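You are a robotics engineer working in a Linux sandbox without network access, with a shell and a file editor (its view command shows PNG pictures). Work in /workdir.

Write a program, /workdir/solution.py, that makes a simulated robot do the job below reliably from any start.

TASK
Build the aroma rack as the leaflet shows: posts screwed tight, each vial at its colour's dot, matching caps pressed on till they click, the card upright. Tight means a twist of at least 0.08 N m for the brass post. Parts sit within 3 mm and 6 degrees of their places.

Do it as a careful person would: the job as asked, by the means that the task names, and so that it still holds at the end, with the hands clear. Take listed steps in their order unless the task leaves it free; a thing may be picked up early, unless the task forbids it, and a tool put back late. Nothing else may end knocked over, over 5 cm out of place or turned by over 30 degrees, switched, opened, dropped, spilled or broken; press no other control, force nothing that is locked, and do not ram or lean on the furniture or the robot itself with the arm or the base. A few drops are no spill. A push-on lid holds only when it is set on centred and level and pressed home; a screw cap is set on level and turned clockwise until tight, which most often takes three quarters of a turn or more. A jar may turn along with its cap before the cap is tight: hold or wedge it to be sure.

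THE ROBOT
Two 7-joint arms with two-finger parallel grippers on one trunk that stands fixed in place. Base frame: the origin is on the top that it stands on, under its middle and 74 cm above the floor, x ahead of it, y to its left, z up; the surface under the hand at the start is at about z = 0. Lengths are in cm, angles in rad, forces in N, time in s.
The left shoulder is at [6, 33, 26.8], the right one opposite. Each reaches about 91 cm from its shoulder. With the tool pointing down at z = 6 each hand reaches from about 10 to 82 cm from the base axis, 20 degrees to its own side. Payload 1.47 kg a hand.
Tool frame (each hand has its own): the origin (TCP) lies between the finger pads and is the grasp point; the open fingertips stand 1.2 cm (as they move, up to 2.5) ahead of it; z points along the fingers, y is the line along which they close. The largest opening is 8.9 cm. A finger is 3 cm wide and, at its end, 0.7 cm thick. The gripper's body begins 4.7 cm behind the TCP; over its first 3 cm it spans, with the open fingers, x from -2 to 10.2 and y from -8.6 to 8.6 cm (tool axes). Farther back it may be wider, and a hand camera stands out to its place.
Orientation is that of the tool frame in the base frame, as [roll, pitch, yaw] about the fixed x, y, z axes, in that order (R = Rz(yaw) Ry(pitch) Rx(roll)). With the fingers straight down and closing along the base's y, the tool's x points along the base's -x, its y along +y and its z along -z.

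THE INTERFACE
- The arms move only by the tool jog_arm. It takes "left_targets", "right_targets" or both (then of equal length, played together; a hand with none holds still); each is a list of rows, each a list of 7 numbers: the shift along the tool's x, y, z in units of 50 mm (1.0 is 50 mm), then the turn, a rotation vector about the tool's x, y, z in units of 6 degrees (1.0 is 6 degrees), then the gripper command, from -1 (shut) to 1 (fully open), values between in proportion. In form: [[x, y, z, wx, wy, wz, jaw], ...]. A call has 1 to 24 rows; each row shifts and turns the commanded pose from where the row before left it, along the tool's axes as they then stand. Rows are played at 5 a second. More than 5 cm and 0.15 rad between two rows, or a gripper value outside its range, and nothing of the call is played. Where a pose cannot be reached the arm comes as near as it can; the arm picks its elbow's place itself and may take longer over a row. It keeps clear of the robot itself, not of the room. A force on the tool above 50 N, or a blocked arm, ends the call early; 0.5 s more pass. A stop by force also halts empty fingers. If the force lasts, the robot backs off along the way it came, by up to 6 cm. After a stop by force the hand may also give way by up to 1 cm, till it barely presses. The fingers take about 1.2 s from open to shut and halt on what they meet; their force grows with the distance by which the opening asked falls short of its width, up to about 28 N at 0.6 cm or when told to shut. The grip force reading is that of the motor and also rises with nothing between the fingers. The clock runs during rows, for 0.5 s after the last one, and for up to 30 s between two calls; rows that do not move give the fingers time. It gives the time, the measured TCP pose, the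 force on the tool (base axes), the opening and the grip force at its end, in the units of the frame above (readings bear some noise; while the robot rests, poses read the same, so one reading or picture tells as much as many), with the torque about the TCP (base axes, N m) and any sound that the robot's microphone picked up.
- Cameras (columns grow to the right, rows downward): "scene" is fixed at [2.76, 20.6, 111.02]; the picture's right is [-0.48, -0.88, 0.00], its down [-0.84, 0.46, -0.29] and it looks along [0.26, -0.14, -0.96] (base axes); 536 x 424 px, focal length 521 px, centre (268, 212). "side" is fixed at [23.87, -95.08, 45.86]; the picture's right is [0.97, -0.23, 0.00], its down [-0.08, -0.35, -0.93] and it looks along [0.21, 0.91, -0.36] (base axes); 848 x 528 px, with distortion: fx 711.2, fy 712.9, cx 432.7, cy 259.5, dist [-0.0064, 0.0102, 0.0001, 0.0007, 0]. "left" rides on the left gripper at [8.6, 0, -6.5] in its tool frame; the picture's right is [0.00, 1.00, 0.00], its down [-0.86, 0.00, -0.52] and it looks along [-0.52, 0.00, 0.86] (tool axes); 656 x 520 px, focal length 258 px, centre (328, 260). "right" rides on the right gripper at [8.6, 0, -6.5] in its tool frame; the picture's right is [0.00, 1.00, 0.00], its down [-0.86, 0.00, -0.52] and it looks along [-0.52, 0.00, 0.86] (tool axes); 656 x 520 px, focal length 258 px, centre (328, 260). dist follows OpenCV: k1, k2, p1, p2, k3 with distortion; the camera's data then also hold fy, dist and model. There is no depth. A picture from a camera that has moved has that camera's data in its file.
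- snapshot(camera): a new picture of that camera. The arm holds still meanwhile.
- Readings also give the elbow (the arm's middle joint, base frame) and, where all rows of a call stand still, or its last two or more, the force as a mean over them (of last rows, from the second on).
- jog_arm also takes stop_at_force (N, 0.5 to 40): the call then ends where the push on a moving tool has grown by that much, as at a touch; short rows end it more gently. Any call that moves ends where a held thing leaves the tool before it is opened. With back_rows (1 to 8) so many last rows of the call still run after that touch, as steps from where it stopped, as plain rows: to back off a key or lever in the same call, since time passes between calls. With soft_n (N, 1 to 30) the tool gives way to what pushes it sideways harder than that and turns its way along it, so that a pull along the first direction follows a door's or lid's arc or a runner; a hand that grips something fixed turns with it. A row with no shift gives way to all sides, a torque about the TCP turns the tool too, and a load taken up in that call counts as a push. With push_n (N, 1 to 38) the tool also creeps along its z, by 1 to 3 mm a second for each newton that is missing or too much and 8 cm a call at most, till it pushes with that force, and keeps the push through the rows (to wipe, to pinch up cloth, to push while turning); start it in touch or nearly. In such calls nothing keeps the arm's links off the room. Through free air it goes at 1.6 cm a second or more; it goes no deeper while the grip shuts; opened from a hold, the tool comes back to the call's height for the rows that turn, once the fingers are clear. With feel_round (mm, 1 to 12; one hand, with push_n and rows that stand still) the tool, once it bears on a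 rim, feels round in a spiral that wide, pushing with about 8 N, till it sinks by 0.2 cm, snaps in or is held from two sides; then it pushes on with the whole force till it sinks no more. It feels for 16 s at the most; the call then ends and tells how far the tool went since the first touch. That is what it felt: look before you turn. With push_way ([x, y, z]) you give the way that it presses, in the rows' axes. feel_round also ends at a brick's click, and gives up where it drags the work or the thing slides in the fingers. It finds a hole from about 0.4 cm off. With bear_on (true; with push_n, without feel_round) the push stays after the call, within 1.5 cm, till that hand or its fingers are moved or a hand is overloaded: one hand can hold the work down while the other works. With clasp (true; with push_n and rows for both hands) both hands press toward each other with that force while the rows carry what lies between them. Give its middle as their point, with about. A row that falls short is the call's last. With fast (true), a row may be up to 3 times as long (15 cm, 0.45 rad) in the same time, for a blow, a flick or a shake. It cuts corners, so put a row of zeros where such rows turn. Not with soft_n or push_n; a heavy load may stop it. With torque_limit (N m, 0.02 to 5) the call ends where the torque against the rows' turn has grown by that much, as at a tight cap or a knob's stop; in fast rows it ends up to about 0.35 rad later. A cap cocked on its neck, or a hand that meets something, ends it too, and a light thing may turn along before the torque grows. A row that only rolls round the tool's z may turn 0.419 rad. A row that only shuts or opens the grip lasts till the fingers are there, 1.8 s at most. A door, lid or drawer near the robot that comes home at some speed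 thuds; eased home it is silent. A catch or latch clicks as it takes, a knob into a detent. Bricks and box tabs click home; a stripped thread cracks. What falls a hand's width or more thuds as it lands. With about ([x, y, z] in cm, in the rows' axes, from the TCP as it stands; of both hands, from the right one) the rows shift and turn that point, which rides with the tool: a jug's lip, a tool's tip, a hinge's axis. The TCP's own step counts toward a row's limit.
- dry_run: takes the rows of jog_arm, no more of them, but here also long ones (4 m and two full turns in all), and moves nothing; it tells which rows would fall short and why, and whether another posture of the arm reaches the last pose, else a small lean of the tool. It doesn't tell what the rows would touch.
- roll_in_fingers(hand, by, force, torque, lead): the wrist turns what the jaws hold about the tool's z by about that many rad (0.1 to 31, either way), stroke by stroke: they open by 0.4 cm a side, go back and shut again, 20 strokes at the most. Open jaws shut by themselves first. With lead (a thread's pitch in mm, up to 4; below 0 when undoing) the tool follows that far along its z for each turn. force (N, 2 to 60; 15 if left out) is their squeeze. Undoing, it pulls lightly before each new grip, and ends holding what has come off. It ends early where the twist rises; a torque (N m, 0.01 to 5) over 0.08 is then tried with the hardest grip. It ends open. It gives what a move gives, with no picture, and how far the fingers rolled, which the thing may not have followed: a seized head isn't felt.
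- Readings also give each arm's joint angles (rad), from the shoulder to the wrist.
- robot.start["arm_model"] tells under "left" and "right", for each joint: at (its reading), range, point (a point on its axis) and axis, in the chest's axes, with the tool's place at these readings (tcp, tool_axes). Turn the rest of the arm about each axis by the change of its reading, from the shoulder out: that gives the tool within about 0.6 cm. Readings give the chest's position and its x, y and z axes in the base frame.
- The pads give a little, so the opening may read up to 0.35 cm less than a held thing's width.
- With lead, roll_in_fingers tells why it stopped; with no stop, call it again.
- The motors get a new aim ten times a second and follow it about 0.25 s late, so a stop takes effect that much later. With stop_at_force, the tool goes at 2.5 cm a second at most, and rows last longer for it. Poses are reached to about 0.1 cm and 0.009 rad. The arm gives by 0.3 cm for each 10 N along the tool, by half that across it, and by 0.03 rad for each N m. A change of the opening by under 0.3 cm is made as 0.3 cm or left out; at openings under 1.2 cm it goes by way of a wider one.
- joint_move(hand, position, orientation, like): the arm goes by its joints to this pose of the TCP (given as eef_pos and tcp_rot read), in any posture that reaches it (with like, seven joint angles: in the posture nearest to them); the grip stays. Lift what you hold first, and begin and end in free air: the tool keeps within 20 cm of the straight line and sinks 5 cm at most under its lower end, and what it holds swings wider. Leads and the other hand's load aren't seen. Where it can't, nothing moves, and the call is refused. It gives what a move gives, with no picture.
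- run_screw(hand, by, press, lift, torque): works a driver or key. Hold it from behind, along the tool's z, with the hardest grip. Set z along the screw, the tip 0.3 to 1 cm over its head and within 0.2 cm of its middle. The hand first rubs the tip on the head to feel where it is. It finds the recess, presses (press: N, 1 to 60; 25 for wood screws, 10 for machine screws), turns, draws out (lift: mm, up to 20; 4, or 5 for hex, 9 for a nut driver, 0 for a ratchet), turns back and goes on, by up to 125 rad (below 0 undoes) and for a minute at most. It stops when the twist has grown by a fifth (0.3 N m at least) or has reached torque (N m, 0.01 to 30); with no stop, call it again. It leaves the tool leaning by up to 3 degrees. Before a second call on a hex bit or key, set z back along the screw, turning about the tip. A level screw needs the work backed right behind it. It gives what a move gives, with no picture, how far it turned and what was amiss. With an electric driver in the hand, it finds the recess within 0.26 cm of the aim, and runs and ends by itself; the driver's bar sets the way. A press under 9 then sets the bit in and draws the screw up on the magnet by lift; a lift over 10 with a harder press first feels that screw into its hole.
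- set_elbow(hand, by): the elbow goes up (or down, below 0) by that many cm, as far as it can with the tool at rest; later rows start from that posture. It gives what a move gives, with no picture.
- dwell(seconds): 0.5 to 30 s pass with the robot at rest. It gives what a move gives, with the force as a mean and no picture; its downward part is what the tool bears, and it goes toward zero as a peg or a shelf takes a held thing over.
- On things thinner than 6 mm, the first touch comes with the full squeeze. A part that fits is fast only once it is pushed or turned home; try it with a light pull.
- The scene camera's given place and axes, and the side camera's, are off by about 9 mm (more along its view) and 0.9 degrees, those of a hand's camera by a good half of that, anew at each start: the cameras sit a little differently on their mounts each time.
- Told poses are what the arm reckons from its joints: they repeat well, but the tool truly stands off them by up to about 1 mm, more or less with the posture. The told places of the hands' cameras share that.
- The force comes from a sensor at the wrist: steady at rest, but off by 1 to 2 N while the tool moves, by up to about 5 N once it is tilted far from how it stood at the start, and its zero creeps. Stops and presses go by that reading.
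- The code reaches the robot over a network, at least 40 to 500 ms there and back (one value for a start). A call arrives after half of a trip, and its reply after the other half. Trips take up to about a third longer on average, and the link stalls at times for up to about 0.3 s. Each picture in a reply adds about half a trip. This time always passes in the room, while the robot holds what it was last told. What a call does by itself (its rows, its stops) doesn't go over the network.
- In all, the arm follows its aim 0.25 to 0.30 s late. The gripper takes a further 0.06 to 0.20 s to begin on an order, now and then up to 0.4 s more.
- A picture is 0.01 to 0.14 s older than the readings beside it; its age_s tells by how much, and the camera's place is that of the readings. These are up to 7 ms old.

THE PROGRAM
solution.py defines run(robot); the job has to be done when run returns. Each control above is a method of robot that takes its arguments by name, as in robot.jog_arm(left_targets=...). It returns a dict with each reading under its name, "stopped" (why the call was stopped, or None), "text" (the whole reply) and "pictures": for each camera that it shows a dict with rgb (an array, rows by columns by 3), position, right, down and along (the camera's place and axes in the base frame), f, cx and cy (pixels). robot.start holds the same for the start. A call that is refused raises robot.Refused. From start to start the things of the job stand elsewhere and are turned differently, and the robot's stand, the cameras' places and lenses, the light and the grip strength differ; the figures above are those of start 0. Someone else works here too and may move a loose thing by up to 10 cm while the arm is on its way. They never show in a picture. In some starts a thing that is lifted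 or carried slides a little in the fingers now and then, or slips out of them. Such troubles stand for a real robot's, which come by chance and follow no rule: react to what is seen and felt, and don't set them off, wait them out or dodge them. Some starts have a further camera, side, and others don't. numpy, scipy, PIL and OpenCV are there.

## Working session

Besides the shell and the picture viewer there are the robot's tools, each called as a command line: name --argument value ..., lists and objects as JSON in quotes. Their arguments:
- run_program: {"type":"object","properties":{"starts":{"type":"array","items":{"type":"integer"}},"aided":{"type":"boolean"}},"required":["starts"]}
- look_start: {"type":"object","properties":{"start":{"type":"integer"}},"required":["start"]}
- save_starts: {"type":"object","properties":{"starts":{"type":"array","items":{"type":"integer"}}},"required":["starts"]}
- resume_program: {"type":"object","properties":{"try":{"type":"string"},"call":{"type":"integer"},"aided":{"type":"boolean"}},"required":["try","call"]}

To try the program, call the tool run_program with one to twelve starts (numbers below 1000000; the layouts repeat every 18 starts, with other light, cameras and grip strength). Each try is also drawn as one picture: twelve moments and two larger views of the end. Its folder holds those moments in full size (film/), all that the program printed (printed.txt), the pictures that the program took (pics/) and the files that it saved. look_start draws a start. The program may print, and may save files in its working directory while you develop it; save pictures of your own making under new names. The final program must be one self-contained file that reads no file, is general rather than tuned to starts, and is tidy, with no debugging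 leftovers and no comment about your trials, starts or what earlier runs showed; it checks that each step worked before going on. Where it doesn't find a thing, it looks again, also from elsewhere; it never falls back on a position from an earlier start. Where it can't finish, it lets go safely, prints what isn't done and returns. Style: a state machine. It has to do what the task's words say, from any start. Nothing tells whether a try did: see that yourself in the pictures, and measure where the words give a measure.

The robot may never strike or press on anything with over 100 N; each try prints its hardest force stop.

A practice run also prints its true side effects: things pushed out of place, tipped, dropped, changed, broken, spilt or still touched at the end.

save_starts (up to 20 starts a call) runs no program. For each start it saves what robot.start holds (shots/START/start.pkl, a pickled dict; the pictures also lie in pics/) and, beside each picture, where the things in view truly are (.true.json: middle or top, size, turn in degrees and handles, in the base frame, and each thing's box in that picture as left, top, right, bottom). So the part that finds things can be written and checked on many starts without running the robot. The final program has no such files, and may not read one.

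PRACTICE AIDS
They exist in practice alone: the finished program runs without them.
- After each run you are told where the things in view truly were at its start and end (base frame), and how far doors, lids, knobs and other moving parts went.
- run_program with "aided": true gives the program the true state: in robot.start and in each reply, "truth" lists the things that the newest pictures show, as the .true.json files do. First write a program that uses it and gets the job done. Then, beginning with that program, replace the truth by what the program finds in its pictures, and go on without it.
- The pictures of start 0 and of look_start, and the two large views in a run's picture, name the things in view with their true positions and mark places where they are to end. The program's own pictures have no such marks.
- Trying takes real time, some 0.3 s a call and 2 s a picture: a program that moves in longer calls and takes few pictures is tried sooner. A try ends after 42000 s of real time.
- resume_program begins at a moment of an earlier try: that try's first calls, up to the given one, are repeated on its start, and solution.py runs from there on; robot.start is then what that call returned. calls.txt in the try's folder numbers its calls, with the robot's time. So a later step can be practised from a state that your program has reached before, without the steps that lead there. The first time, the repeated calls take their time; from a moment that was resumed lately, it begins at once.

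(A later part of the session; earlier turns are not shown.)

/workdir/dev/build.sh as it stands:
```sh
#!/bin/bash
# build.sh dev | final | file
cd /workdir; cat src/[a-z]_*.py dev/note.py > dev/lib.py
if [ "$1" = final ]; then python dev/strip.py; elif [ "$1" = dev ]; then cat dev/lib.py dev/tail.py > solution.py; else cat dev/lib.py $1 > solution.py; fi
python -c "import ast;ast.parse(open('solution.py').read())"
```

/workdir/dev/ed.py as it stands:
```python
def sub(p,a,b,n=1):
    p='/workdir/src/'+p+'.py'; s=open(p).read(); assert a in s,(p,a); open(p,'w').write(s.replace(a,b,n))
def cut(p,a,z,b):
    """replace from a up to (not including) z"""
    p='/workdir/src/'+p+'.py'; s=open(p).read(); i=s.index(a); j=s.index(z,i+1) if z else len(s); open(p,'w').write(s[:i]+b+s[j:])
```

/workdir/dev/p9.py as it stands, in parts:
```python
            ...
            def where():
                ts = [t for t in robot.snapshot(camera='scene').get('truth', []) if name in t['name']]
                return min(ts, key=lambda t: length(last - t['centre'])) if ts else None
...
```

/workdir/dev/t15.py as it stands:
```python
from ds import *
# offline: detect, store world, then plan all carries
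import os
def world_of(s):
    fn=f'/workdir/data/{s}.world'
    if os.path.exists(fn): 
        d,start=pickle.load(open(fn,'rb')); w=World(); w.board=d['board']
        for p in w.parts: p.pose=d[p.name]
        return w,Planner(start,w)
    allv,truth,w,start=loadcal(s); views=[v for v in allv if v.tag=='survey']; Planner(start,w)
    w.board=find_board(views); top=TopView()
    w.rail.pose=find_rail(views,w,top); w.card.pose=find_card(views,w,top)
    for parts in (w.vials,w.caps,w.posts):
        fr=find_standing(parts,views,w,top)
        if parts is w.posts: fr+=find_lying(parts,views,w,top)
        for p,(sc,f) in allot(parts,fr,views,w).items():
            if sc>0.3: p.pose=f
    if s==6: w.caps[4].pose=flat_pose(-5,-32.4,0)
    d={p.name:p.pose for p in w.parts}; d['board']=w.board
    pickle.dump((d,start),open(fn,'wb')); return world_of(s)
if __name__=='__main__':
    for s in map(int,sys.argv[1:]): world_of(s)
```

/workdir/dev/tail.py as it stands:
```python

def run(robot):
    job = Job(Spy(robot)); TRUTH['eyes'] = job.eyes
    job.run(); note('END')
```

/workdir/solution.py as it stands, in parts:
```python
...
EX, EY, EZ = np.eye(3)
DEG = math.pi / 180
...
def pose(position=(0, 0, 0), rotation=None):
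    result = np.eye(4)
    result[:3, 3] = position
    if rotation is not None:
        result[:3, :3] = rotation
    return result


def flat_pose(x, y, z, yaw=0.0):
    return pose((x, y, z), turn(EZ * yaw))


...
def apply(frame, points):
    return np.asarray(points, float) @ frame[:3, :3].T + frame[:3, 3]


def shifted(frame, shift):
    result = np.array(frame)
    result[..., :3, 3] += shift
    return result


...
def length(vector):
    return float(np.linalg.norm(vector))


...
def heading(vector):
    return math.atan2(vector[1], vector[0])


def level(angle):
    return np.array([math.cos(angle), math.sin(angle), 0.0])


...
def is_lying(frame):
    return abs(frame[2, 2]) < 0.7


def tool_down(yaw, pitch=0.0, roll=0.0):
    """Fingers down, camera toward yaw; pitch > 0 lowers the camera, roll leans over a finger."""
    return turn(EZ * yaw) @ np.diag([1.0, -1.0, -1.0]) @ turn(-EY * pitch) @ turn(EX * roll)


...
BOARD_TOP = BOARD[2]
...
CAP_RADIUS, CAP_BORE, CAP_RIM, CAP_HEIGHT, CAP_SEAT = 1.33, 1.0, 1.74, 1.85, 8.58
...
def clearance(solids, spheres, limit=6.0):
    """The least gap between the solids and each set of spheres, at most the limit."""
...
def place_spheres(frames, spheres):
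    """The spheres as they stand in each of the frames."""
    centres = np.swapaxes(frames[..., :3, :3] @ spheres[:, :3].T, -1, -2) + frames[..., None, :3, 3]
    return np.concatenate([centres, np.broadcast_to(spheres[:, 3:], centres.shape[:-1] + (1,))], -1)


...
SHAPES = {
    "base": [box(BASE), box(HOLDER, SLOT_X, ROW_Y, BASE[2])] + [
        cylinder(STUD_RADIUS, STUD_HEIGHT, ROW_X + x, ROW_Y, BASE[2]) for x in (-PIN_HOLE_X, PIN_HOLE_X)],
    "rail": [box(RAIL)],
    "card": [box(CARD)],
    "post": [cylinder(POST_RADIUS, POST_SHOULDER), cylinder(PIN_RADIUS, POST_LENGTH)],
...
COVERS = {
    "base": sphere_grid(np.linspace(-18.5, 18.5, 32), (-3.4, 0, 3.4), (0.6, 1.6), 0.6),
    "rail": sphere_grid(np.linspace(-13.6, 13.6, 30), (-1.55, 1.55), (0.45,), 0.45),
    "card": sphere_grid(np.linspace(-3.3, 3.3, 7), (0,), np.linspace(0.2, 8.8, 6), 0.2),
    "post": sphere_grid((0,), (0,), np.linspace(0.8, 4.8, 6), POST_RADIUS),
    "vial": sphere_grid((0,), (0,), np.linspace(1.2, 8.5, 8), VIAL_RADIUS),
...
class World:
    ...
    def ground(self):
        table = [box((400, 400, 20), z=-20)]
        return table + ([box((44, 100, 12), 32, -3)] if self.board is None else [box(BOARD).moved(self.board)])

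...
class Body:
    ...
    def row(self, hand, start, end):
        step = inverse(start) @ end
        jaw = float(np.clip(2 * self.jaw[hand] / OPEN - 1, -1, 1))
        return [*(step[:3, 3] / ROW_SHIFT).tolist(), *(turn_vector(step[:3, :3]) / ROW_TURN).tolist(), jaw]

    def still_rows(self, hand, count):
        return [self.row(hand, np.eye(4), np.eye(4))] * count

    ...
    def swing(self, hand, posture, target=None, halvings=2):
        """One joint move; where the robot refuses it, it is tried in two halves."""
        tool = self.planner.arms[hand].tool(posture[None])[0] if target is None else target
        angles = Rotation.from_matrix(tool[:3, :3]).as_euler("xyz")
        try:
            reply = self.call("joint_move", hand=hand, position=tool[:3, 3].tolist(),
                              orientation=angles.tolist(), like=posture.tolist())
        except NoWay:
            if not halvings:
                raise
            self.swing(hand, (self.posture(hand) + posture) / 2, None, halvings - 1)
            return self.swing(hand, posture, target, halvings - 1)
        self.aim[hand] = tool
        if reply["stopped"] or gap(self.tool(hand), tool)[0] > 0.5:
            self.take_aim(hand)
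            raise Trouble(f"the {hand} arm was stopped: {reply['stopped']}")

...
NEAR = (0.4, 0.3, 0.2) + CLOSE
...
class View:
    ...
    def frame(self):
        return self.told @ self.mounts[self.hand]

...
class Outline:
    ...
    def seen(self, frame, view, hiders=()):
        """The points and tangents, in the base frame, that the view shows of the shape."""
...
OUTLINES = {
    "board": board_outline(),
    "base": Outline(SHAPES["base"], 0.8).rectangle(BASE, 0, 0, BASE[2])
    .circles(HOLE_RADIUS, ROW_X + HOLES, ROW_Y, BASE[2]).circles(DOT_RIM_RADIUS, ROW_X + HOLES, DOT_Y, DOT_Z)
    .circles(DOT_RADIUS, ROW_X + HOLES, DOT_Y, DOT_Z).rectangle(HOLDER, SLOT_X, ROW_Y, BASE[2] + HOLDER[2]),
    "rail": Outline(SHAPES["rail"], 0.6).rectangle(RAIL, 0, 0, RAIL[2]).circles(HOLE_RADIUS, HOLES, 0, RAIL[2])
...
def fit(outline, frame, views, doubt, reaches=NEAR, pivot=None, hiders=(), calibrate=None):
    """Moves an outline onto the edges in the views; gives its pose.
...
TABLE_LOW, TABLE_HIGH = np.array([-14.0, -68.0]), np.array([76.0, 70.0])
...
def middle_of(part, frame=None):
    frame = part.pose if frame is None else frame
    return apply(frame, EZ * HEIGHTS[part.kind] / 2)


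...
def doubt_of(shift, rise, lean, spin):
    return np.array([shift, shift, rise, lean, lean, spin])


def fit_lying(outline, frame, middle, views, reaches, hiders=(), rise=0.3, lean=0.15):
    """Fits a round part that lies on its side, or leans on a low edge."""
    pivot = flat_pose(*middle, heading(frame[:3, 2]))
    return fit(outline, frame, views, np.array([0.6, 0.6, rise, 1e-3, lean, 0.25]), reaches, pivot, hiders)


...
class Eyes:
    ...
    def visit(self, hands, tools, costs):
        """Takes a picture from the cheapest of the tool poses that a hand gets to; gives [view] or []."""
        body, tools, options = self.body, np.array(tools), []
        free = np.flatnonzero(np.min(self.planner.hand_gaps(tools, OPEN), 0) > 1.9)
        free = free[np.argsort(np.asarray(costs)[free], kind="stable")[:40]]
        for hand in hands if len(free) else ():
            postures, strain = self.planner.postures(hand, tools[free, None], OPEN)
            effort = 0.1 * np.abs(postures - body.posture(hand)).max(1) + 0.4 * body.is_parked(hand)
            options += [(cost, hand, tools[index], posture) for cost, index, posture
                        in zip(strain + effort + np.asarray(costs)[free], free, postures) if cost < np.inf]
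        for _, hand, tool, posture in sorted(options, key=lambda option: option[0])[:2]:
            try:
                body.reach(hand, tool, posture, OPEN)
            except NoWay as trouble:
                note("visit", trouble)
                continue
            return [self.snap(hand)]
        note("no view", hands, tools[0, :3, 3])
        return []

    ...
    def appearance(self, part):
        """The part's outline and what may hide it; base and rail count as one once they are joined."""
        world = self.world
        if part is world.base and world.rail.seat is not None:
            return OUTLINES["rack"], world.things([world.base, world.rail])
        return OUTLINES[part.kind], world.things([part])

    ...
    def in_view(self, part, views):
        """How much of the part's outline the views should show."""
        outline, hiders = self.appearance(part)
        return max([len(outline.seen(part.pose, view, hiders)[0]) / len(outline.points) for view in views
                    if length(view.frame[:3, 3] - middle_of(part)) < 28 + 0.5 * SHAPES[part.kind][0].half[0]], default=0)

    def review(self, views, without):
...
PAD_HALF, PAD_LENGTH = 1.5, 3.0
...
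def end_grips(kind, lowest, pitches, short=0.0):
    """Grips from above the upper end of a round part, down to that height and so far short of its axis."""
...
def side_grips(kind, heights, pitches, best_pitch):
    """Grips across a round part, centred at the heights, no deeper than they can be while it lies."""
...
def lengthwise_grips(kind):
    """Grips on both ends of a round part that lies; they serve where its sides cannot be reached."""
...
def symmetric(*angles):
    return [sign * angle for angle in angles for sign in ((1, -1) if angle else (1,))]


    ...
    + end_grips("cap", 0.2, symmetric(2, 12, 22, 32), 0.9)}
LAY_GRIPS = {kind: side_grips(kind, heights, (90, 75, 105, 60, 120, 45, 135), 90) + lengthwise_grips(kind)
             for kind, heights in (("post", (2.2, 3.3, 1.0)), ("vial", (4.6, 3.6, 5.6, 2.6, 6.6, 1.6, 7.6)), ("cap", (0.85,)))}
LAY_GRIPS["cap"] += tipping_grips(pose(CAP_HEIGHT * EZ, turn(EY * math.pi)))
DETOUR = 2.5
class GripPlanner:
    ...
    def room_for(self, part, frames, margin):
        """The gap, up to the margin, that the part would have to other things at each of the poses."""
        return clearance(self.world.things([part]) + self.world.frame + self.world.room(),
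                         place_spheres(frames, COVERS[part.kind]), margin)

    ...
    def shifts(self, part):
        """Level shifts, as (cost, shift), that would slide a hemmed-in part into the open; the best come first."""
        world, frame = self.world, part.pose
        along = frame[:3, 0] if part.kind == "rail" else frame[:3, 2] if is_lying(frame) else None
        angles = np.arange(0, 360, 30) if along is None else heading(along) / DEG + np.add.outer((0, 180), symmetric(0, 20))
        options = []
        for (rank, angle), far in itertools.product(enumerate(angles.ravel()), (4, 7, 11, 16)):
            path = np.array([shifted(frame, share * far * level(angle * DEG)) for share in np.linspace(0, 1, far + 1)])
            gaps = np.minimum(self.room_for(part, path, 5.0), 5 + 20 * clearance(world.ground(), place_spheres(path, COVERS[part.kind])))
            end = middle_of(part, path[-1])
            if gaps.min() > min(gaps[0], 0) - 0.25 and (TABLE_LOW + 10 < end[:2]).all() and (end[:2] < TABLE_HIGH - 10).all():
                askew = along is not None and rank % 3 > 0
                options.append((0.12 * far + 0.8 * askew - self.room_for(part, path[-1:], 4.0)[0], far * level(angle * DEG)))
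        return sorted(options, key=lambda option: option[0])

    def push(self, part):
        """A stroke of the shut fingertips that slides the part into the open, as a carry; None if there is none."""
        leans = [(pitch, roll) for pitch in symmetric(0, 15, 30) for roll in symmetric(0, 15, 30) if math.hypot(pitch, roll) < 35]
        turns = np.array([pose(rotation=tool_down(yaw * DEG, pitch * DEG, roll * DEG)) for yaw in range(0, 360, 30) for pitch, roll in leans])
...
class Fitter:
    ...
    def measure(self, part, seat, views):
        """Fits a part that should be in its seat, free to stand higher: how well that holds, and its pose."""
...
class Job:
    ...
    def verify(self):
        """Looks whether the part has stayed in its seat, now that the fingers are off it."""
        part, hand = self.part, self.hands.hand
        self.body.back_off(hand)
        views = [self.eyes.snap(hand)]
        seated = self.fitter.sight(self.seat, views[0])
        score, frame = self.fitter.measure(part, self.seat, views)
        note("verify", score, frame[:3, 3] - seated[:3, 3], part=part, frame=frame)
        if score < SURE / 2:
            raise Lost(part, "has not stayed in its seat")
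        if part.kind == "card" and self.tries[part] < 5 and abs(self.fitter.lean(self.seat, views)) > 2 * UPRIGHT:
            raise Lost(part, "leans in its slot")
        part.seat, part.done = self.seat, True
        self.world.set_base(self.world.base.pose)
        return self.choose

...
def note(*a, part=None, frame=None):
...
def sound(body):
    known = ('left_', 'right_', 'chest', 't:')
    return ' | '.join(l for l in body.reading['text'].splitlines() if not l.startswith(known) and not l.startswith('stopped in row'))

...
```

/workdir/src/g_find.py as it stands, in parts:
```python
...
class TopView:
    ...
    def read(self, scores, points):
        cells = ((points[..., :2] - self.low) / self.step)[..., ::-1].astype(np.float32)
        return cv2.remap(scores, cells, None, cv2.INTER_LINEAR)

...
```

```bash
cd /workdir; cat > dev/strip.py <<'EOF'
import ast, glob, re
text = ''.join(open(f).read() for f in sorted(glob.glob('/workdir/src/[a-z]_*.py')))
drop = set()
def is_note(e):
    return isinstance(e, ast.Call) and getattr(e.func, 'id', '') == 'note' or isinstance(e, ast.IfExp) and is_note(e.body)
for node in ast.walk(ast.parse(text)):
    if isinstance(node, ast.Expr) and is_note(node.value):
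        drop |= set(range(node.lineno, node.end_lineno + 1))
text = ''.join(l for i, l in enumerate(text.splitlines(True), 1) if i not in drop)
text = text.replace('except NoWay as trouble:\n                continue', 'except NoWay:\n                continue')
text = text.replace('score, frame = self.fitter.measure(', 'score, _ = self.fitter.measure(')
text = re.sub(r'\n{2,}(# -{20,}\n# [^\n]*\n# -{20,})', r'\n\n\n\1', text)
assert 'note(' not in text and 'sound(' not in text
open('/workdir/solution.py', 'w').write(text)
EOF
dev/build.sh final; wc solution.py; awk 'length>120{print FILENAME": "FNR": "length}' solution.py | wc -l; python -m pyflakes solution.py 2>&1 | head; python -m pycodestyle --version 2>&1 | head -1; cat src/g_find.py
```

```text
  2526  15708 131691 solution.py
19
python3.13: No module named pyflakes
python3.13: No module named pycodestyle


# ---------------------------------------------------------------------------------------------
# Finding the parts in pictures
# ---------------------------------------------------------------------------------------------

TABLE_LOW, TABLE_HIGH = np.array([-14.0, -68.0]), np.array([76.0, 70.0])
PIN_CONTRAST, HOLLOW_SHADE, FILLING = 12.0, 0.16, np.linspace(1.2, 4.0, 6)
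# Steps along, up and about a fallen part from which it is fitted again.
RESTARTS = np.array([(x, 0, z, 0, lean, 0) for x, z, lean in (
    (0, 0, 0), (0.6, 0, 0), (-0.6, 0, 0), (0, 0.6, 0), (0, -0.6, 0), (0, 0, 0.25), (0, 0, -0.25))], float)
MOUNT_DOUBT = np.array([0.3, 0.3, 0.8, 0.01, 0.01, 0.01])
# Radius, lower and upper end of the coloured stretch of the round parts.
PAINTED = {"post": (POST_RADIUS, 0, POST_SHOULDER), "vial": (VIAL_RADIUS, *BAND), "cap": (CAP_RADIUS, 0, CAP_RIM)}


class TopView:
    """A patch of the table as a grid, on which pictures are laid out as if seen from above."""

    def __init__(self, low=TABLE_LOW, high=TABLE_HIGH, step=0.15):
        self.low, self.step = np.maximum(low, TABLE_LOW), step
        axes = [np.arange(a, max(b, a + 1), step) for a, b in zip(self.low, np.minimum(high, TABLE_HIGH))]
        self.points = np.stack(np.meshgrid(*axes, [0.0], indexing="ij"), -1)[:, :, 0].astype(np.float32)

    def lay(self, view, image, height):
        """The image on the grid at that height, and how much each cell of it is worth."""
        frame = view.frame.astype(np.float32)
        offsets = self.points - frame[:3, 3]
        offsets[..., 2] += height
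        local = cv2.transform(offsets, frame[:3, :3].T)
        pixels = view.centre.astype(np.float32) + view.focus * local[..., :2] / np.maximum(local[..., 2:], 0.1)
        steepness = -offsets[..., 2] / np.sqrt(np.einsum("ijk,ijk->ij", offsets, offsets))
        worth = view.read(view.clear, pixels / 8) * np.clip(5 * (steepness - 0.5), 0, 1)
        return view.read(image, pixels), worth * cv2.inRange(pixels, (4, 4), tuple(view.size - 5.0)) / 255

    def edge_field(self, views, height):
        """The edges that the views agree on at that height, as doubled angles of their normals."""
        field, total = 0.0, 0.0
        for view in views:
            lab, worth = self.lay(view, view.lab, height)
            dx, dy = (cv2.Sobel(lab, -1, *order, scale=1 / 8) for order in ((0, 1), (1, 0)))
            xx, yy, xy = ((a * b).sum(-1) for a, b in ((dx, dx), (dy, dy), (dx, dy)))
            field = field + np.dstack([xx - yy, 2 * xy]) * (worth / (xx + yy + 1.5 ** 2))[..., None]
            total = total + worth
        return field / np.maximum(total, min(len(views), 1.5))[..., None]

    def match(self, field, outline, yaw=0.0):
        """For each cell, how well the edges follow a flat outline that is centred on it."""
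        cells = np.round((outline.points @ turn(EZ * yaw).T)[:, :2] / self.step).astype(int)
        angles = 2 * (np.arctan2(outline.tangents[:, 1], outline.tangents[:, 0]) + yaw)
        half = np.abs(cells).max(0)
        result = 0.0
        for channel, weights in enumerate((np.cos(angles), np.sin(angles))):
            kernel = np.zeros(2 * half + 1, np.float32)
            np.add.at(kernel, tuple((cells + half).T), -weights / len(cells))
            result = result + cv2.filter2D(field[..., channel], -1, kernel, borderType=cv2.BORDER_CONSTANT)
        return result

    def rings(self, field, radius):
        return self.match(field, Outline([], 0.1).circles(radius, [0], 0, 0))

    def peaks(self, scores, count, apart=1.2, least=0.0):
        size = 2 * round(apart / self.step) + 1
        tops = (scores >= cv2.dilate(scores, np.ones((size, size), np.uint8))) & (scores > least)
        return self.points[tops][np.argsort(-scores[tops])[:count]].astype(float)

    def read(self, scores, points):
        cells = ((points[..., :2] - self.low) / self.step)[..., ::-1].astype(np.float32)
        return cv2.remap(scores, cells, None, cv2.INTER_LINEAR)

    def rows(self, combs, count, yaws):
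        """Poses at which rows of five circles, given as (ring scores, sideways offset), fit best."""
        middles = self.peaks(combs[0][0], 60)
        if not len(middles):
            return []
        along = np.array([level(yaw) for yaw in yaws])
        scores = np.mean([np.sqrt(np.maximum(self.read(cv2.dilate(rings, None), middles[:, None] + x * along
                                                       + y * np.cross(EZ, along)), 0))
                          for rings, y in combs for x in HOLES], 0)
        return [(scores[index].max(), flat_pose(*middles[index], yaws[scores[index].argmax()]))
                for index in np.argsort(-scores.max(1))[:count]]

    def colour_map(self, views, colour, height):
        """How much the views agree on seeing the colour at that height over each cell."""
        agreed, total = 0.0, 0.0
        for view in views:
            layer, worth = self.lay(view, view.likeness(colour), height)
            agreed, total = agreed + layer * worth, total + worth
        return agreed / np.maximum(total, 0.7)


def patch_around(point, reach):
    return TopView(point[:2] - reach, point[:2] + reach)


def middle_of(part, frame=None):
    frame = part.pose if frame is None else frame
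    return apply(frame, EZ * HEIGHTS[part.kind] / 2)


def is_fallen(part):
    return part.kind in PAINTED and abs(part.pose[2, 2]) < 0.97


def nearest_views(views, point, count, hiders=()):
    views = [view for view in views if view.shows(point[None], hiders, 12)[0]]
    return sorted(views, key=lambda view: length(view.frame[:3, 3] - point))[:count]


def doubt_of(shift, rise, lean, spin):
    return np.array([shift, shift, rise, lean, lean, spin])


def fit_lying(outline, frame, middle, views, reaches, hiders=(), rise=0.3, lean=0.15):
    """Fits a round part that lies on its side, or leans on a low edge."""
    pivot = flat_pose(*middle, heading(frame[:3, 2]))
    return fit(outline, frame, views, np.array([0.6, 0.6, rise, 1e-3, lean, 0.25]), reaches, pivot, hiders)


def colour_share(part, frame, views, hiders=(), colour=None):
    """How much of the part's coloured stretch has its colour, if the part were at that pose."""
    radius, low, high = PAINTED[part.kind]
    outward = np.array([level(angle) for angle in np.arange(16) * math.pi / 8])
    shares = np.array([0.2, 0.4, 0.6, 0.8])
    points = (radius * outward + np.multiply.outer(low + shares * (high - low), EZ)[:, None]).reshape(-1, 3)
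    normals = np.tile(outward, (4, 1))
    if part.kind != "vial":
        points = np.vstack([points, 0.7 * radius * outward + high * EZ, 0.7 * radius * outward])
        normals = np.vstack([normals, np.tile(EZ, (16, 1)), np.tile(-EZ, (16, 1))])
    points, normals, found = apply(frame, points), normals @ frame[:3, :3].T, []
    for view in views:
        shown = view.shows(points, hiders) & ((unit(view.frame[:3, 3] - points) * normals).sum(1) > 0.25)
        if shown.any():
            image = view.likeness(colour or part.colour or "brass")
            found += list(view.read(image, view.project(points[shown])[None])[0])
    return float(np.mean(found)) if len(found) >= 4 else None


def find_board(views):
    """Matches the board's edges and rings; beyond its end lies warmer wood, unlike beyond the table's."""
    top, outline = TopView(step=0.25), Outline([], 1.0).rectangle(BOARD, 0, 0, BOARD_TOP)
    field, warmth = top.edge_field(views, BOARD_TOP), cv2.blur(top.colour_map(views, "warm", BOARD_TOP), (9, 90))
    rings = cv2.dilate(top.rings(top.edge_field(views, BOARD_TOP + RING_HEIGHT), RING_RADIUS), None, iterations=2)
    beyond, within = (top.read(warmth, top.points - (BOARD[1] / 2 + step) * EY) for step in (2.5, -2.5))
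    likely = (np.abs(top.points[..., 0] - 33) < 14) & (np.abs(top.points[..., 1]) < 20)
    scores = {}
    for yaw in np.arange(-6, 6.1, 0.5) * DEG:
        ringed = sum(top.read(rings, top.points + turn(EZ * yaw) @ (x, y, 0)) for x, y in BOARD_RINGS)
        scores[yaw] = likely * (top.match(field, outline, yaw) + 0.2 * ringed + np.minimum(beyond - within, 0.04))
    yaw = max(scores, key=lambda angle: scores[angle].max())
    note("board", scores[yaw].max(), np.where(np.abs(top.points[..., 1] - top.points.reshape(-1, 3)[scores[yaw].argmax()][1]) > 3, scores[yaw], 0).max())
    frame = flat_pose(*top.points.reshape(-1, 3)[scores[yaw].argmax()], yaw)
    frame = fit(outline, frame, views, doubt_of(0.5, 1e-3, 1e-4, 0.01))
    return frame if support(outline, frame, views)[0] > 0.15 else None


def find_base(views, world, top):
    """Looks in each view by itself, so that the cameras need not be calibrated yet."""
    guesses, outline = [], OUTLINES["base" if world.rail.seat is None else "rack"]
    for view in views:
        field = top.edge_field([view], BASE[2] + 0.5)
        dots, yaws = top.rings(field, 0.8), np.arange(360) * DEG
        if world.rail.seat is None:
            rows = top.rows([(top.rings(field, HOLE_RADIUS), 0.0), (dots, DOT_Y - ROW_Y)], 2, yaws)
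        else:
            rows = [(score, frame @ flat_pose(x, 0, 0, yaw) @ pose((0, ROW_Y - DOT_Y, 0)))
                    for score, frame in top.rows([(dots, 0.0)], 1, yaws) for x in HOLES[1:4] for yaw in (0, math.pi)]
        guesses += [(score, frame, view) for score, frame in rows]
    found = []
    for _, frame, view in sorted(guesses, key=lambda guess: -guess[0])[:5 if world.rail.seat is None else 18]:
        frame = fit(outline, frame @ pose((-ROW_X, -ROW_Y, 0.5)), [view], doubt_of(1.0, 0.6, 0.06, 0.05))
        score, amount = support(outline, frame, [view])
        if score > 0.45 and amount > 0.4 and dot_colours(frame, [view]):
            found.append((score * min(amount, 0.8), frame))
    return max(found, key=lambda entry: entry[0])[1] if found else None


def dot_colours(base, views):
    """The colours of the dots, from the plain end of the base to its card slot; None if unclear."""
    ring = np.array([0.35 * level(angle) for angle in range(6)])
    points = apply(base, (ring + np.array([(ROW_X + x, DOT_Y, DOT_Z) for x in HOLES])[:, None]).reshape(-1, 3))
    table = np.zeros((5, 5))
    for view in views:
        shown = view.shows(points)
        for index, colour in enumerate(COLOURS):
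            values = view.read(view.likeness(colour), view.project(points)[None])[0] * shown
            table[:, index] += values.reshape(5, -1).mean(1)
    rows, columns = linear_sum_assignment(-table)
    return [COLOURS[index] for index in columns] if np.sort(table[rows, columns])[1] > 0.4 else None


def bedded(part, frame, world):
    """A flat part's pose, with the fit's small errors of height and tilt taken out."""
    under = apply(frame, COVERS[part.kind][:, :3]) - COVERS[part.kind][:, 3:] * EZ
    floors, floor = world.floor(under), float(world.floor(frame[:3, 3]))
    if floors.max() == floor and np.abs(under[:, 2] - floor).max() < 0.4:
        return pose((*frame[:2, 3], floor), align(frame[:3, 2], EZ) @ frame[:3, :3])
    return shifted(frame, max(0.0, (floors - under[:, 2]).max()) * EZ)


def find_rail(views, world, top):
    """Looks in all views together, then in each by itself, which also finds a rail that leans on something."""
    outline, hiders, found = OUTLINES["rail"], world.things([world.rail]), []
    pockets = apply(world.base.pose, [(ROW_X + x, ROW_Y, 0) for x in HOLES])
    free = np.all([np.linalg.norm((top.points - pocket)[..., :2], axis=-1) > 1.5 for pocket in pockets], 0)
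    starts = [(world.base.pose @ world.free_seats(world.rail)[0], views)]
    for group in [views] + [[view] for view in nearest_views(views, top.points.mean((0, 1)), 4)]:
        for floor in (BOARD_TOP, 0.4, 0.0, 2.0, BOARD_TOP + BASE[2]):
            rings = top.rings(top.edge_field(group, floor + RAIL[2]), HOLE_RADIUS) * free
            starts += [(shifted(frame, floor * EZ), group) for _, frame in top.rows([(rings, 0.0)], 2, np.arange(180) * DEG)]
        while starts:
            frame, seen_in = starts.pop()
            near = nearest_views(views, frame[:3, 3], 5) or views
            if seen_in is not views:
                frame = fit(outline, frame, seen_in, doubt_of(1.0, 1.0, 0.1, 0.05), WIDE[2:], hiders=hiders)
            frame = fit(outline, frame, near, doubt_of(1.0, 0.4, 0.05, 0.05), hiders=hiders)
            score, amount = support(outline, frame, near, hiders)
            sunk = bedded(world.rail, frame, world)[2, 3] - frame[2, 3] > 0.5
            found.append((0.0 if sunk else score * min(1, amount / 0.6), frame))
        score, frame = max(found, key=lambda entry: entry[0])
        if score > 0.7:
            break
    return bedded(world.rail, frame, world) if score > 0.45 else None


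def find_card(views, world, top):
    """Looks for the card where it stands in its stand."""
    frame = world.board @ flat_pose(*BOARD_CARD_STAND, BOARD_TOP, -math.pi / 2)
    hiders, near = world.things([world.card]), nearest_views(views, apply(frame, 7 * EZ), 4)
    if not near:
        return None
    frame = fit(OUTLINES["card"], frame, near, doubt_of(0.3, 0.02, 0.03, 0.03), hiders=hiders)
    return frame if support(OUTLINES["card"], frame, near, hiders)[0] > 0.35 else None


def pin_evidence(frame, views, hiders):
    """Above zero if a thin pin stands out where the post's pose puts it, below if none does."""
    axis, found = apply(frame, np.outer(np.linspace(POST_SHOULDER + 0.3, PIN_TOP + 0.1, 6), EZ)), []
    for view in views:
        across = unit(np.cross(frame[:3, 2], view.frame[:3, 3] - axis[0]))
        points = axis[:, None] + np.outer((-0.6, -0.25, 0, 0.25, 0.6), across)
        shown = view.shows(points.reshape(-1, 3), [*hiders, SHAPES["post"][0].moved(frame)]).reshape(-1, 5).all(1)
        lab = view.read(view.lab, view.project(points))[shown]
        found += list(np.linalg.norm(lab[:, 1:4, None] - lab[:, None, ::4], axis=-1).min(2).mean(1) / PIN_CONTRAST - 1)
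    return sum(found) / (len(found) + 4)


def filling_evidence(frame, views, hiders):
    """Above zero if the speckled filling is where the vial's pose puts it, below if it is not."""
    points, found = apply(frame, np.outer(FILLING, EZ)), []
    for view in views:
        speckles = view.read(view.likeness("speckled"), view.project(points)[None])[0]
        found += list(2 * speckles[view.shows(points, hiders)] - 1)
    return sum(found) / (len(found) + 4)


def hollow_evidence(frame, views, hiders):
    """Above zero if the cap's dark hollow and its plain top are where the pose puts them, below if not."""
    outward, found = np.array([level(angle) for angle in np.arange(20) * math.pi / 10]), []
    for view in views:
        sight = view.frame[:3, 3] - apply(frame, EZ * CAP_HEIGHT / 2)
        facing = unit(sight) @ frame[:3, 2]
        end = EZ * (CAP_HEIGHT - 0.07 if facing > 0 else 0.07)
        points = apply(frame, outward[:, None] * [[CAP_BORE + 0.12], [CAP_BORE - 0.2]] + end)
        shown = view.shows(points.reshape(-1, 3), hiders).reshape(-1, 2).all(1)
        if shown.sum() > 10 and abs(facing) > 0.3 and length(sight) < 32:
            rim, inside = view.read(view.lab, view.project(points))[shown, :, 0].T + 8
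            found.append(-facing * np.clip(np.median(np.log(rim / inside)) / HOLLOW_SHADE - 1, -0.6, 1.5))
    return sum(found) / (len(found) + 0.2)


END_EVIDENCE = {"post": pin_evidence, "vial": filling_evidence, "cap": hollow_evidence}


def end_for_end(part, frame):
    """The round part's pose with its ends swapped about the middle of its coloured stretch."""
    return frame @ pose(EZ * (CAP_HEIGHT if part.kind == "cap" else sum(PAINTED[part.kind][1:])), turn(EY * math.pi))


def merit(part, frame, views, hiders, outline=None, by_colour=False):
    """How well the views bear out that the part is at that pose, from 0 to 1.

    Glare or shade may hide a colour, so clear edges count without it, unless parts are told apart by colour.
    """
    score, amount = support(outline or OUTLINES[part.kind], frame, views, hiders)
    if part.kind in PAINTED:
        share = colour_share(part, frame, views, hiders)
        score *= min(1, max(0.7 if share is None else share / 0.4, 0 if by_colour else (score - 0.4) / 0.25))
    if part.kind == "cap":
        score *= np.clip(0.9 + 0.1 * frame[2, 2] + 2 * hollow_evidence(frame, views, hiders), 0.1, 1)
    return score * min(1, amount / 0.3)


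def colour_spots(part, views, world, top, heights):
    """The places, each at one of the heights over the floor, where the views agree best on the part's colour."""
    floor, layers = world.floor(top.points), []
    for height in heights:
        scores = top.colour_map(views, part.colour or "brass", floor + height)
        if part.colour == "black":
            scores = scores - cv2.GaussianBlur(scores, (0, 0), 2.5 / top.step)
        layers.append(cv2.GaussianBlur(scores, (0, 0), 0.7 / top.step) - 0.02 * (height - heights[0]))
    spots = top.peaks(np.max(layers, 0), 30, 1.0, 0.15)
    if not len(spots):
        return spots
    best = np.argmax([top.read(layer, spots[None])[0] for layer in layers], 0)
    return free_spots(spots, world, [part], np.array(heights)[best])


def free_spots(spots, world, parts, height):
    """The spots, raised to that height over the floor, that nothing else is known to take up."""
    spots = spots * (1, 1, 0) + np.multiply.outer(world.floor(spots) + height, EZ)
    solids = [solid for part in world.parts if part not in parts for solid in part.solids()]
    return spots[np.min([solid.distance(spots) for solid in solids + world.room() + world.frame], 0) > 0.3]


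def find_standing(parts, views, world, top):
    """Poses at which round parts of one kind may stand; a cap may do so on its head."""
    kind, hiders = parts[0].kind, world.things(parts)
    radius, low, high = PAINTED[kind]
    rings = top.rings(top.edge_field(views, world.floor(top.points) + high), radius)
    spots = list(free_spots(top.peaks(rings, 40, 1.0, 0.15), world, parts, high)[:3 + len(parts)])
    spots += [spot for part in parts for spot in colour_spots(part, views, world, top, [(low + high) / 2])[:3]]
    if kind == "vial":
        spots = list(free_spots(apply(world.board, [(*cup, 0) for cup in BOARD_CUPS]), world, parts, high)) + spots
    starts = [flat_pose(*spot[:2], float(world.floor(spot))) for spot in spots]
    frames = []
    for start in starts + [world.base.pose @ seat for part in parts for seat in world.free_seats(part)]:
        near = nearest_views(views, apply(start, high * EZ), 4)
        if near and all(length(frame[:3, 3] - start[:3, 3]) > 0.6 for frame in frames):
            frames.append(fit(OUTLINES[kind], start, near, doubt_of(0.6, 0.02, 0.01, 1e-3), NEAR, hiders=hiders))
    return frames + [end_for_end(parts[0], frame) for frame in frames if kind == "cap"]


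def fallen_guesses(part, spot, views, world):
    """Poses about the spot, lying or leaning, that put the part's colours where the views show them."""
    radius, low, high = PAINTED[part.kind]
    middle, colour = (low + high) / 2, part.colour or "brass"
    inside = [(x - middle, y) for x in np.linspace(low + 0.2, high - 0.2, 5) for y in (0.2 - radius, radius - 0.2)]
    around = [(x, 1.75 * y) for x, y in inside] + [(low - middle - 0.7, y) for y in (-0.5, 0, 0.5)]
    probes = [(colour, 1.0, inside + [(high - middle + x, 0) for x in (0.4, 0.9) if part.kind == "post"]), (colour, -0.6, around)]
    if part.kind == "vial":
        probes.append(("speckled", 0.6, [(x - middle, y) for x in FILLING for y in (-0.5, 0.5)]))
    axes = np.array([level(yaw * DEG) * math.cos(lean * DEG) + EZ * math.sin(lean * DEG)
                     for lean in (0, 15, -15, 30, -30, 48, -48) for yaw in range(0, 360, 12)])
    centres = spot + np.mgrid[-1.2:1.3:0.3, -1.2:1.3:0.3, -0.5:0.6:0.5].reshape(3, -1).T
    ends = centres[:, None, None] + np.array([[-middle], [high - middle]]) * axes[:, None]
    hover = (ends[..., 2] - world.floor(ends)).min(-1) - radius * np.hypot(axes[:, 0], axes[:, 1])
    scores = np.minimum(hover + 0.45, 0) - 0.03 * np.abs(hover) - 0.08 * np.abs(axes[:, 2])
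    for view in views:
        across = unit(np.cross(axes, view.frame[:3, 3] - spot))
        for name, weight, places in probes:
            offsets = view.project(spot + np.array(places) @ np.stack([axes, across], 1)) - view.project(spot)
            values = view.read(view.likeness(name), view.project(centres)[:, None] + offsets.reshape(-1, 2))
            scores += weight / len(views) * values.reshape(*scores.shape, -1).mean(-1)
    best, chosen, alike = scores.max(0), [], 0.82 if part.kind == "cap" else 0.95
    for index in np.argsort(-best):
        if best[index] > best.max() - 0.15 and all(abs(axes[index] @ axes[other]) < alike for other in chosen):
            chosen.append(index)
    return [axis_pose(centres[scores[:, index].argmax()] - middle * axes[index], axes[index]) for index in chosen[:12]]


def rested(part, frame, world):
    """The pose in which a round part that lies about there comes to rest on table, board and base."""
    stations = np.linspace(0, HEIGHTS[part.kind], 29)
    radii = np.max([np.where(stations <= 2 * solid.half[2] + 0.15, solid.half[0], 0) for solid in SHAPES[part.kind]], 0)
    stations -= HEIGHTS[part.kind] / 2
    middle, along = middle_of(part, frame), level(heading(frame[:3, 2]))
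    leans = np.arange(-36, 36.1, 0.5) * DEG
    floors = world.floor(middle + np.outer(stations, along))
    heights = (floors + np.outer(1 / np.cos(leans), radii) - np.outer(np.sin(leans), stations)).max(1)
    best = np.argmin(heights + np.sin(leans) * (radii ** 2 @ stations) / (radii ** 2).sum())
    axis = along * math.cos(leans[best]) + EZ * math.sin(leans[best])
    return axis_pose(np.array([*middle[:2], heights[best]]) + stations[0] * axis, axis)


def best_fallen(part, starts, views, world, hiders):
    """Fits a fallen part from several guesses, at rest on the floor and free, and keeps the pose that explains most."""
    outline, centre = OUTLINES["open cap" if part.kind == "cap" else part.kind], EZ * sum(PAINTED[part.kind][1:]) / 2

    def fits(frame):
        options = [(rested(part, frame, world), 0.04)] + [(frame, 0.3)] * (len(views) > 1)
        return [fit_lying(outline, start, apply(start, centre), views, NEAR, hiders, rise, rise / 2) for start, rise in options]

    def evidence(frame):
        score, amount = support(outline, frame, views, hiders)
        hover = middle_of(part, frame)[2] - middle_of(part, rested(part, frame, world))[2]
        return ((score - 0.3) * amount / len(views) + 0.18 * END_EVIDENCE[part.kind](frame, views, hiders)
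                - 0.06 * min(abs(hover), 1) + 0.4 * min(hover + 0.1, 0))

    frame = max([found for start in starts for found in fits(start)], key=evidence)
    if support(outline, frame, views, hiders)[0] > 0.3:
        pivot = flat_pose(*apply(frame, centre), heading(frame[:3, 2]))
        starts = [pivot @ twist(step) @ inverse(pivot) @ frame for step in RESTARTS]
        frame = max([frame] + [found for start in starts for found in fits(start)], key=evidence)
    other = max(fits(end_for_end(part, frame)), key=evidence)
    return other if evidence(other) > evidence(frame) + 0.02 else frame


def find_fallen(parts, views, world, top):
    """Poses at which round parts of one kind and colour may lie or lean."""
    part, hiders, frames = parts[0], world.things(parts), []
    for spot in colour_spots(part, views, world, top, PAINTED[part.kind][0] + np.arange(4.0))[:4 + 2 * len(parts)]:
        near = nearest_views(views, spot, 4)
        if near:
            frames.append(best_fallen(part, fallen_guesses(part, spot, near, world), near, world, hiders))
    return frames


def allot(parts, frames, views, world):
    """Gives each part the pose that suits it best, if any does; no two parts share a place."""
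    hiders = world.things(parts)
    options = [(merit(part, frame, nearest_views(views, middle_of(part, frame), 4, hiders), hiders, by_colour=True),
                part, frame) for part in parts for frame in frames]
    found = {}
    for score, part, frame in sorted(options, key=lambda option: -option[0]):
        apart = all(length(middle_of(part, frame) - middle_of(other, found[other][1])) > 1.4 for other in found)
        if score > 0.1 and part not in found and apart:
            found[part] = score, frame
    return found
```

```bash
cd /workdir; awk 'length>120{print FNR": "$0}' solution.py; for d in runs/0*; do cat $d/printed.txt $d/log.txt 2>/dev/null | grep -a "TROUBLE" | sed -e 's/^[^]]*\] //; s/(left|right)/h/g; s/stopped in row [0-9]*//; s/; the commanded.*//' | sed -E 's/(red|yellow|green|purple|black) //; s/post [12]/post/; s/(left|right) (hand|arm)/H/g; s/refused:.*/refused/'; done | sort | uniq -c | sort -rn | head -50
```

```text
1250:             starts += [(shifted(frame, floor * EZ), group) for _, frame in top.rows([(rings, 0.0)], 2, np.arange(180) * DEG)]
1380:     probes = [(colour, 1.0, inside + [(high - middle + x, 0) for x in (0.4, 0.9) if part.kind == "post"]), (colour, -0.6, around)]
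1422:         return [fit_lying(outline, start, apply(start, centre), views, NEAR, hiders, rise, rise / 2) for start, rise in options]
1604:                     if length(view.frame[:3, 3] - middle_of(part)) < 28 + 0.5 * SHAPES[part.kind][0].half[0]], default=0)
1712:         tips = (np.sign(rotation[0, 2]) * (CAP_RADIUS - 0.22 - PAD_HALF * math.cos(angle)), 0, 0.22 + PAD_HALF * math.sin(angle))
1762:     "vial": end_grips("vial", 6.0, symmetric(0, 15, 30, 45)) + side_grips("vial", (6.0, 7.0, 5.0, 7.8), (65, 50, 78), 65),
1766:              for kind, heights in (("post", (2.2, 3.3, 1.0)), ("vial", (4.6, 3.6, 5.6, 2.6, 6.6, 1.6, 7.6)), ("cap", (0.85,)))}
1802:                 costs[todo] += np.where((ground > least - 0.06) & (others > least), 2 * np.maximum(0, 0.7 - others) ** 2, np.inf)
1852:         frames = world.board @ np.array([flat_pose(x, y, BOARD_TOP) for x in range(-12, 13, 2) for y in range(-34, 35, 2)])
1918:         angles = np.arange(0, 360, 30) if along is None else heading(along) / DEG + np.add.outer((0, 180), symmetric(0, 20))
1922:             gaps = np.minimum(self.room_for(part, path, 5.0), 5 + 20 * clearance(world.ground(), place_spheres(path, COVERS[part.kind])))
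1924:             if gaps.min() > min(gaps[0], 0) - 0.25 and (TABLE_LOW + 10 < end[:2]).all() and (end[:2] < TABLE_HIGH - 10).all():
1926:                 options.append((0.12 * far + 0.8 * askew - self.room_for(part, path[-1:], 4.0)[0], far * level(angle * DEG)))
1931:         leans = [(pitch, roll) for pitch in symmetric(0, 15, 30) for roll in symmetric(0, 15, 30) if math.hypot(pitch, roll) < 35]
1932:         turns = np.array([pose(rotation=tool_down(yaw * DEG, pitch * DEG, roll * DEG)) for yaw in range(0, 360, 30) for pitch, roll in leans])
1954:             lines = np.stack([shifted(starts[todo], step) for step in (rise * EZ, 0, stroke / 2, stroke, stroke + rise * EZ)], 1)
2227:         wiggle = [body.row(hand, np.eye(4), flat_pose(0, 0, 0, sense * 0.08)) for sense in [1] * 5 + [-1] * 10 + [1] * 5]
2228:         for rows, options in 2 * [(wiggle, dict(push_n=7, soft_n=2)), (body.still_rows(hand, 4), dict(push_n=9, feel_round=2))]:
2301:         fits = [fit(OUTLINES[part.kind], shifted(frame, rise * EZ), views, doubt_of(0.03, 0.2, 0.004, 0.003), hiders=hiders)
     78 TROUBLE set_down joint_move was refused
     33 TROUBLE take joint_move was refused
     26 TROUBLE take the H has no free way 
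     11 TROUBLE take the H was stopped:  (H): the held thing left the tool
     11 TROUBLE insert the vial does not go into its seat 
     10 TROUBLE take the card is not at its place 
      9 TROUBLE take the cap has left its place 
      7 TROUBLE take the post could not be reached 
      7 TROUBLE insert the rail does not go down to its place 
      7 TROUBLE insert the H was stopped: stopped (H): the held thing left the tool
      6 TROUBLE choose the post could not be fitted 
      5 TROUBLE take the cap could not be reached 
      5 TROUBLE put_back the vial has slipped out of the fingers 
      5 TROUBLE put_back the rail has slipped out of the fingers 
      4 TROUBLE take the vial is not between the fingers 
      4 TROUBLE take the vial could not be reached 
      4 TROUBLE put_back the post has slipped out of the fingers 
      3 TROUBLE the post is not at its place 
      3 TROUBLE take the vial is not at its place 
      3 TROUBLE take the card is not between the fingers 
      3 TROUBLE set_down the H was stopped: stopped (H): the held thing left the tool
      3 TROUBLE put_back the cap has slipped out of the fingers 
      2 TROUBLE verify the vial has not stayed in its seat 
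      2 TROUBLE the post needs another grip 
      2 TROUBLE put_back the card does not go down to its place 
      2 TROUBLE put_back the base has slipped out of the fingers 
      2 TROUBLE plan the base cannot be gripped 
      2 TROUBLE choose the vial could not be fitted 
      1 TROUBLE vial the purple vial could not be reached 
      1 TROUBLE the base is not at its place 
      1 TROUBLE the H was stopped:  (H): the force on the tool changed by as much as was asked
      1 TROUBLE take the post is not at its place 
      1 TROUBLE take the post has slipped out of the fingers 
      1 TROUBLE take the post has left its place 
      1 TROUBLE take the cap is not between the fingers 
      1 TROUBLE take the cap is not at its place 
      1 TROUBLE survey the cameras could not be calibrated 
      1 TROUBLE recover the H was stopped:  (H): the force on the tool changed by as much as was asked
      1 TROUBLE put_back the post does not go down to its place 
      1 TROUBLE post the post 2 could not be reached 
      1 TROUBLE plan the post cannot be gripped 
      1 TROUBLE locate the rail is nowhere to be seen 
      1 TROUBLE locate the post is nowhere to be seen 
      1 TROUBLE locate the card is nowhere to be seen 
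      1 TROUBLE locate the cap is nowhere to be seen 
      1 TROUBLE insert the post does not go down to its place 
      1 TROUBLE insert the card does not go down to its place 
      1 TROUBLE insert the base is not at its place 
      1 TROUBLE insert the H was stopped:  (H): the force on the tool changed by as much as was asked
      1 TROUBLE choose the card could not be fitted 
```

```bash
cd /workdir/dev; cat > /tmp/e4.py <<'EOF'
from ed import *
sub('g_find','''            starts += [(shifted(frame, floor * EZ), group) for _, frame in top.rows([(rings, 0.0)], 2, np.arange(180) * DEG)]
''','''            rows = top.rows([(rings, 0.0)], 2, np.arange(180) * DEG)
            starts += [(shifted(frame, floor * EZ), group) for _, frame in rows]
''')
sub('g_find','''    probes = [(colour, 1.0, inside + [(high - middle + x, 0) for x in (0.4, 0.9) if part.kind == "post"]), (colour, -0.6, around)]
''','''    pin = [(high - middle + x, 0) for x in (0.4, 0.9) if part.kind == "post"]
    probes = [(colour, 1.0, inside + pin), (colour, -0.6, around)]
''')
sub('g_find','''        return [fit_lying(outline, start, apply(start, centre), views, NEAR, hiders, rise, rise / 2) for start, rise in options]
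''','''        return [fit_lying(outline, start, apply(start, centre), views, NEAR, hiders, rise, rise / 2)
                for start, rise in options]
''')
sub('h_eyes','''        outline, hiders = self.appearance(part)
        return max([len(outline.seen(part.pose, view, hiders)[0]) / len(outline.points) for view in views
                    if length(view.frame[:3, 3] - middle_of(part)) < 28 + 0.5 * SHAPES[part.kind][0].half[0]], default=0)
''','''        (outline, hiders), farthest = self.appearance(part), 28 + 0.5 * SHAPES[part.kind][0].half[0]
        return max([len(outline.seen(part.pose, view, hiders)[0]) / len(outline.points) for view in views
                    if length(view.frame[:3, 3] - middle_of(part)) < farthest], default=0)
''')
sub('i_grip','''        tips = (np.sign(rotation[0, 2]) * (CAP_RADIUS - 0.22 - PAD_HALF * math.cos(angle)), 0, 0.22 + PAD_HALF * math.sin(angle))
''','''        beyond = np.sign(rotation[0, 2]) * (CAP_RADIUS - 0.22 - PAD_HALF * math.cos(angle))
        tips = beyond, 0, 0.22 + PAD_HALF * math.sin(angle)
''')
sub('i_grip','''    "vial": end_grips("vial", 6.0, symmetric(0, 15, 30, 45)) + side_grips("vial", (6.0, 7.0, 5.0, 7.8), (65, 50, 78), 65),
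''','''    "vial": end_grips("vial", 6.0, symmetric(0, 15, 30, 45))
    + side_grips("vial", (6.0, 7.0, 5.0, 7.8), (65, 50, 78), 65),
''')
sub('i_grip','''LAY_GRIPS = {kind: side_grips(kind, heights, (90, 75, 105, 60, 120, 45, 135), 90) + lengthwise_grips(kind)
             for kind, heights in (("post", (2.2, 3.3, 1.0)), ("vial", (4.6, 3.6, 5.6, 2.6, 6.6, 1.6, 7.6)), ("cap", (0.85,)))}
''','''LAY_HEIGHTS = {"post": (2.2, 3.3, 1.0), "vial": (4.6, 3.6, 5.6, 2.6, 6.6, 1.6, 7.6), "cap": (0.85,)}
LAY_GRIPS = {kind: side_grips(kind, heights, (90, 75, 105, 60, 120, 45, 135), 90) + lengthwise_grips(kind)
             for kind, heights in LAY_HEIGHTS.items()}
''')
sub('i_grip','''                costs[todo] += np.where((ground > least - 0.06) & (others > least), 2 * np.maximum(0, 0.7 - others) ** 2, np.inf)
''','''                fits = (ground > least - 0.06) & (others > least)
                costs[todo] += np.where(fits, 2 * np.maximum(0, 0.7 - others) ** 2, np.inf)
''')
sub('i_grip','''        frames = world.board @ np.array([flat_pose(x, y, BOARD_TOP) for x in range(-12, 13, 2) for y in range(-34, 35, 2)])
''','''        frames = world.board @ np.array([flat_pose(x, y, BOARD_TOP)
                                         for x in range(-12, 13, 2) for y in range(-34, 35, 2)])
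''')
cut('i_grip','''        along = frame[:3, 0] if part.kind''','''        return sorted(options, key=lambda option: option[0])

    def push''','''        along = frame[:3, 0] if part.kind == "rail" else frame[:3, 2] if is_lying(frame) else None
        if along is None:
            ways = [(0.0, level(angle * DEG)) for angle in range(0, 360, 30)]
        else:
            ways = [(0.8 * (skew != 0), level(heading(along) + (back + skew) * DEG))
                    for back in (0, 180) for skew in symmetric(0, 20)]
        options = []
        for (cost, way), far in itertools.product(ways, (4, 7, 11, 16)):
            path = np.array([shifted(frame, step * way) for step in range(far + 1)])
            over_ground = clearance(world.ground(), place_spheres(path, COVERS[part.kind]))
            gaps = np.minimum(self.room_for(part, path, 5.0), 5 + 20 * over_ground)
            end = middle_of(part, path[-1])[:2]
            if gaps.min() > min(gaps[0], 0) - 0.25 and ((TABLE_LOW + 10 < end) & (end < TABLE_HIGH - 10)).all():
                options.append((cost + 0.12 * far - self.room_for(part, path[-1:], 4.0)[0], far * way))
''')
sub('i_grip','''        leans = [(pitch, roll) for pitch in symmetric(0, 15, 30) for roll in symmetric(0, 15, 30) if math.hypot(pitch, roll) < 35]
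        turns = np.array([pose(rotation=tool_down(yaw * DEG, pitch * DEG, roll * DEG)) for yaw in range(0, 360, 30) for pitch, roll in leans])
''','''        leans = [lean for lean in itertools.product(symmetric(0, 15, 30), repeat=2) if math.hypot(*lean) < 35]
        turns = np.array([pose(rotation=tool_down(yaw * DEG, pitch * DEG, roll * DEG))
                          for yaw in range(0, 360, 30) for pitch, roll in leans])
''')
sub('i_grip','''            lines = np.stack([shifted(starts[todo], step) for step in (rise * EZ, 0, stroke / 2, stroke, stroke + rise * EZ)], 1)
''','''            lines = np.stack([shifted(starts[todo], step)
                              for step in (rise * EZ, 0, stroke / 2, stroke, stroke + rise * EZ)], 1)
''')
sub('k_fit','''        wiggle = [body.row(hand, np.eye(4), flat_pose(0, 0, 0, sense * 0.08)) for sense in [1] * 5 + [-1] * 10 + [1] * 5]
        for rows, options in 2 * [(wiggle, dict(push_n=7, soft_n=2)), (body.still_rows(hand, 4), dict(push_n=9, feel_round=2))]:
''','''        rolls = [0.08] * 5 + [-0.08] * 10 + [0.08] * 5
        wiggle = [body.row(hand, np.eye(4), flat_pose(0, 0, 0, roll)) for roll in rolls], dict(push_n=7, soft_n=2)
        spiral = body.still_rows(hand, 4), dict(push_n=9, feel_round=2)
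        for rows, options in (wiggle, spiral, wiggle, spiral):
''')
sub('k_fit','''        fits = [fit(OUTLINES[part.kind], shifted(frame, rise * EZ), views, doubt_of(0.03, 0.2, 0.004, 0.003), hiders=hiders)
                for rise in (0.0, 0.5, 1.0)]
''','''        outline, doubt = OUTLINES[part.kind], doubt_of(0.03, 0.2, 0.004, 0.003)
        fits = [fit(outline, shifted(frame, rise * EZ), views, doubt, hiders=hiders) for rise in (0.0, 0.5, 1.0)]
''')
EOF
PYTHONPATH=. python /tmp/e4.py; cd ..; dev/build.sh final; awk 'length>120{print FNR": "$0}' solution.py; dev/build.sh dev; cd dev; python t24.py 8 2>&1 | tail -1
```

```text
8 base r3.2 pp:r3.6>l1.0>l0.5 pp:r2.5>l1.0>r0.6 rr:r0.6 rv:r0.5 yv:l1.2 gv:l0.5 pv:r1.4 bv:l0.6 rc:l0.8 yc:l0.8 gc:l0.8 pc:r0.8 bc:l1.3>l0.8 cc:l1.3 12 s
```

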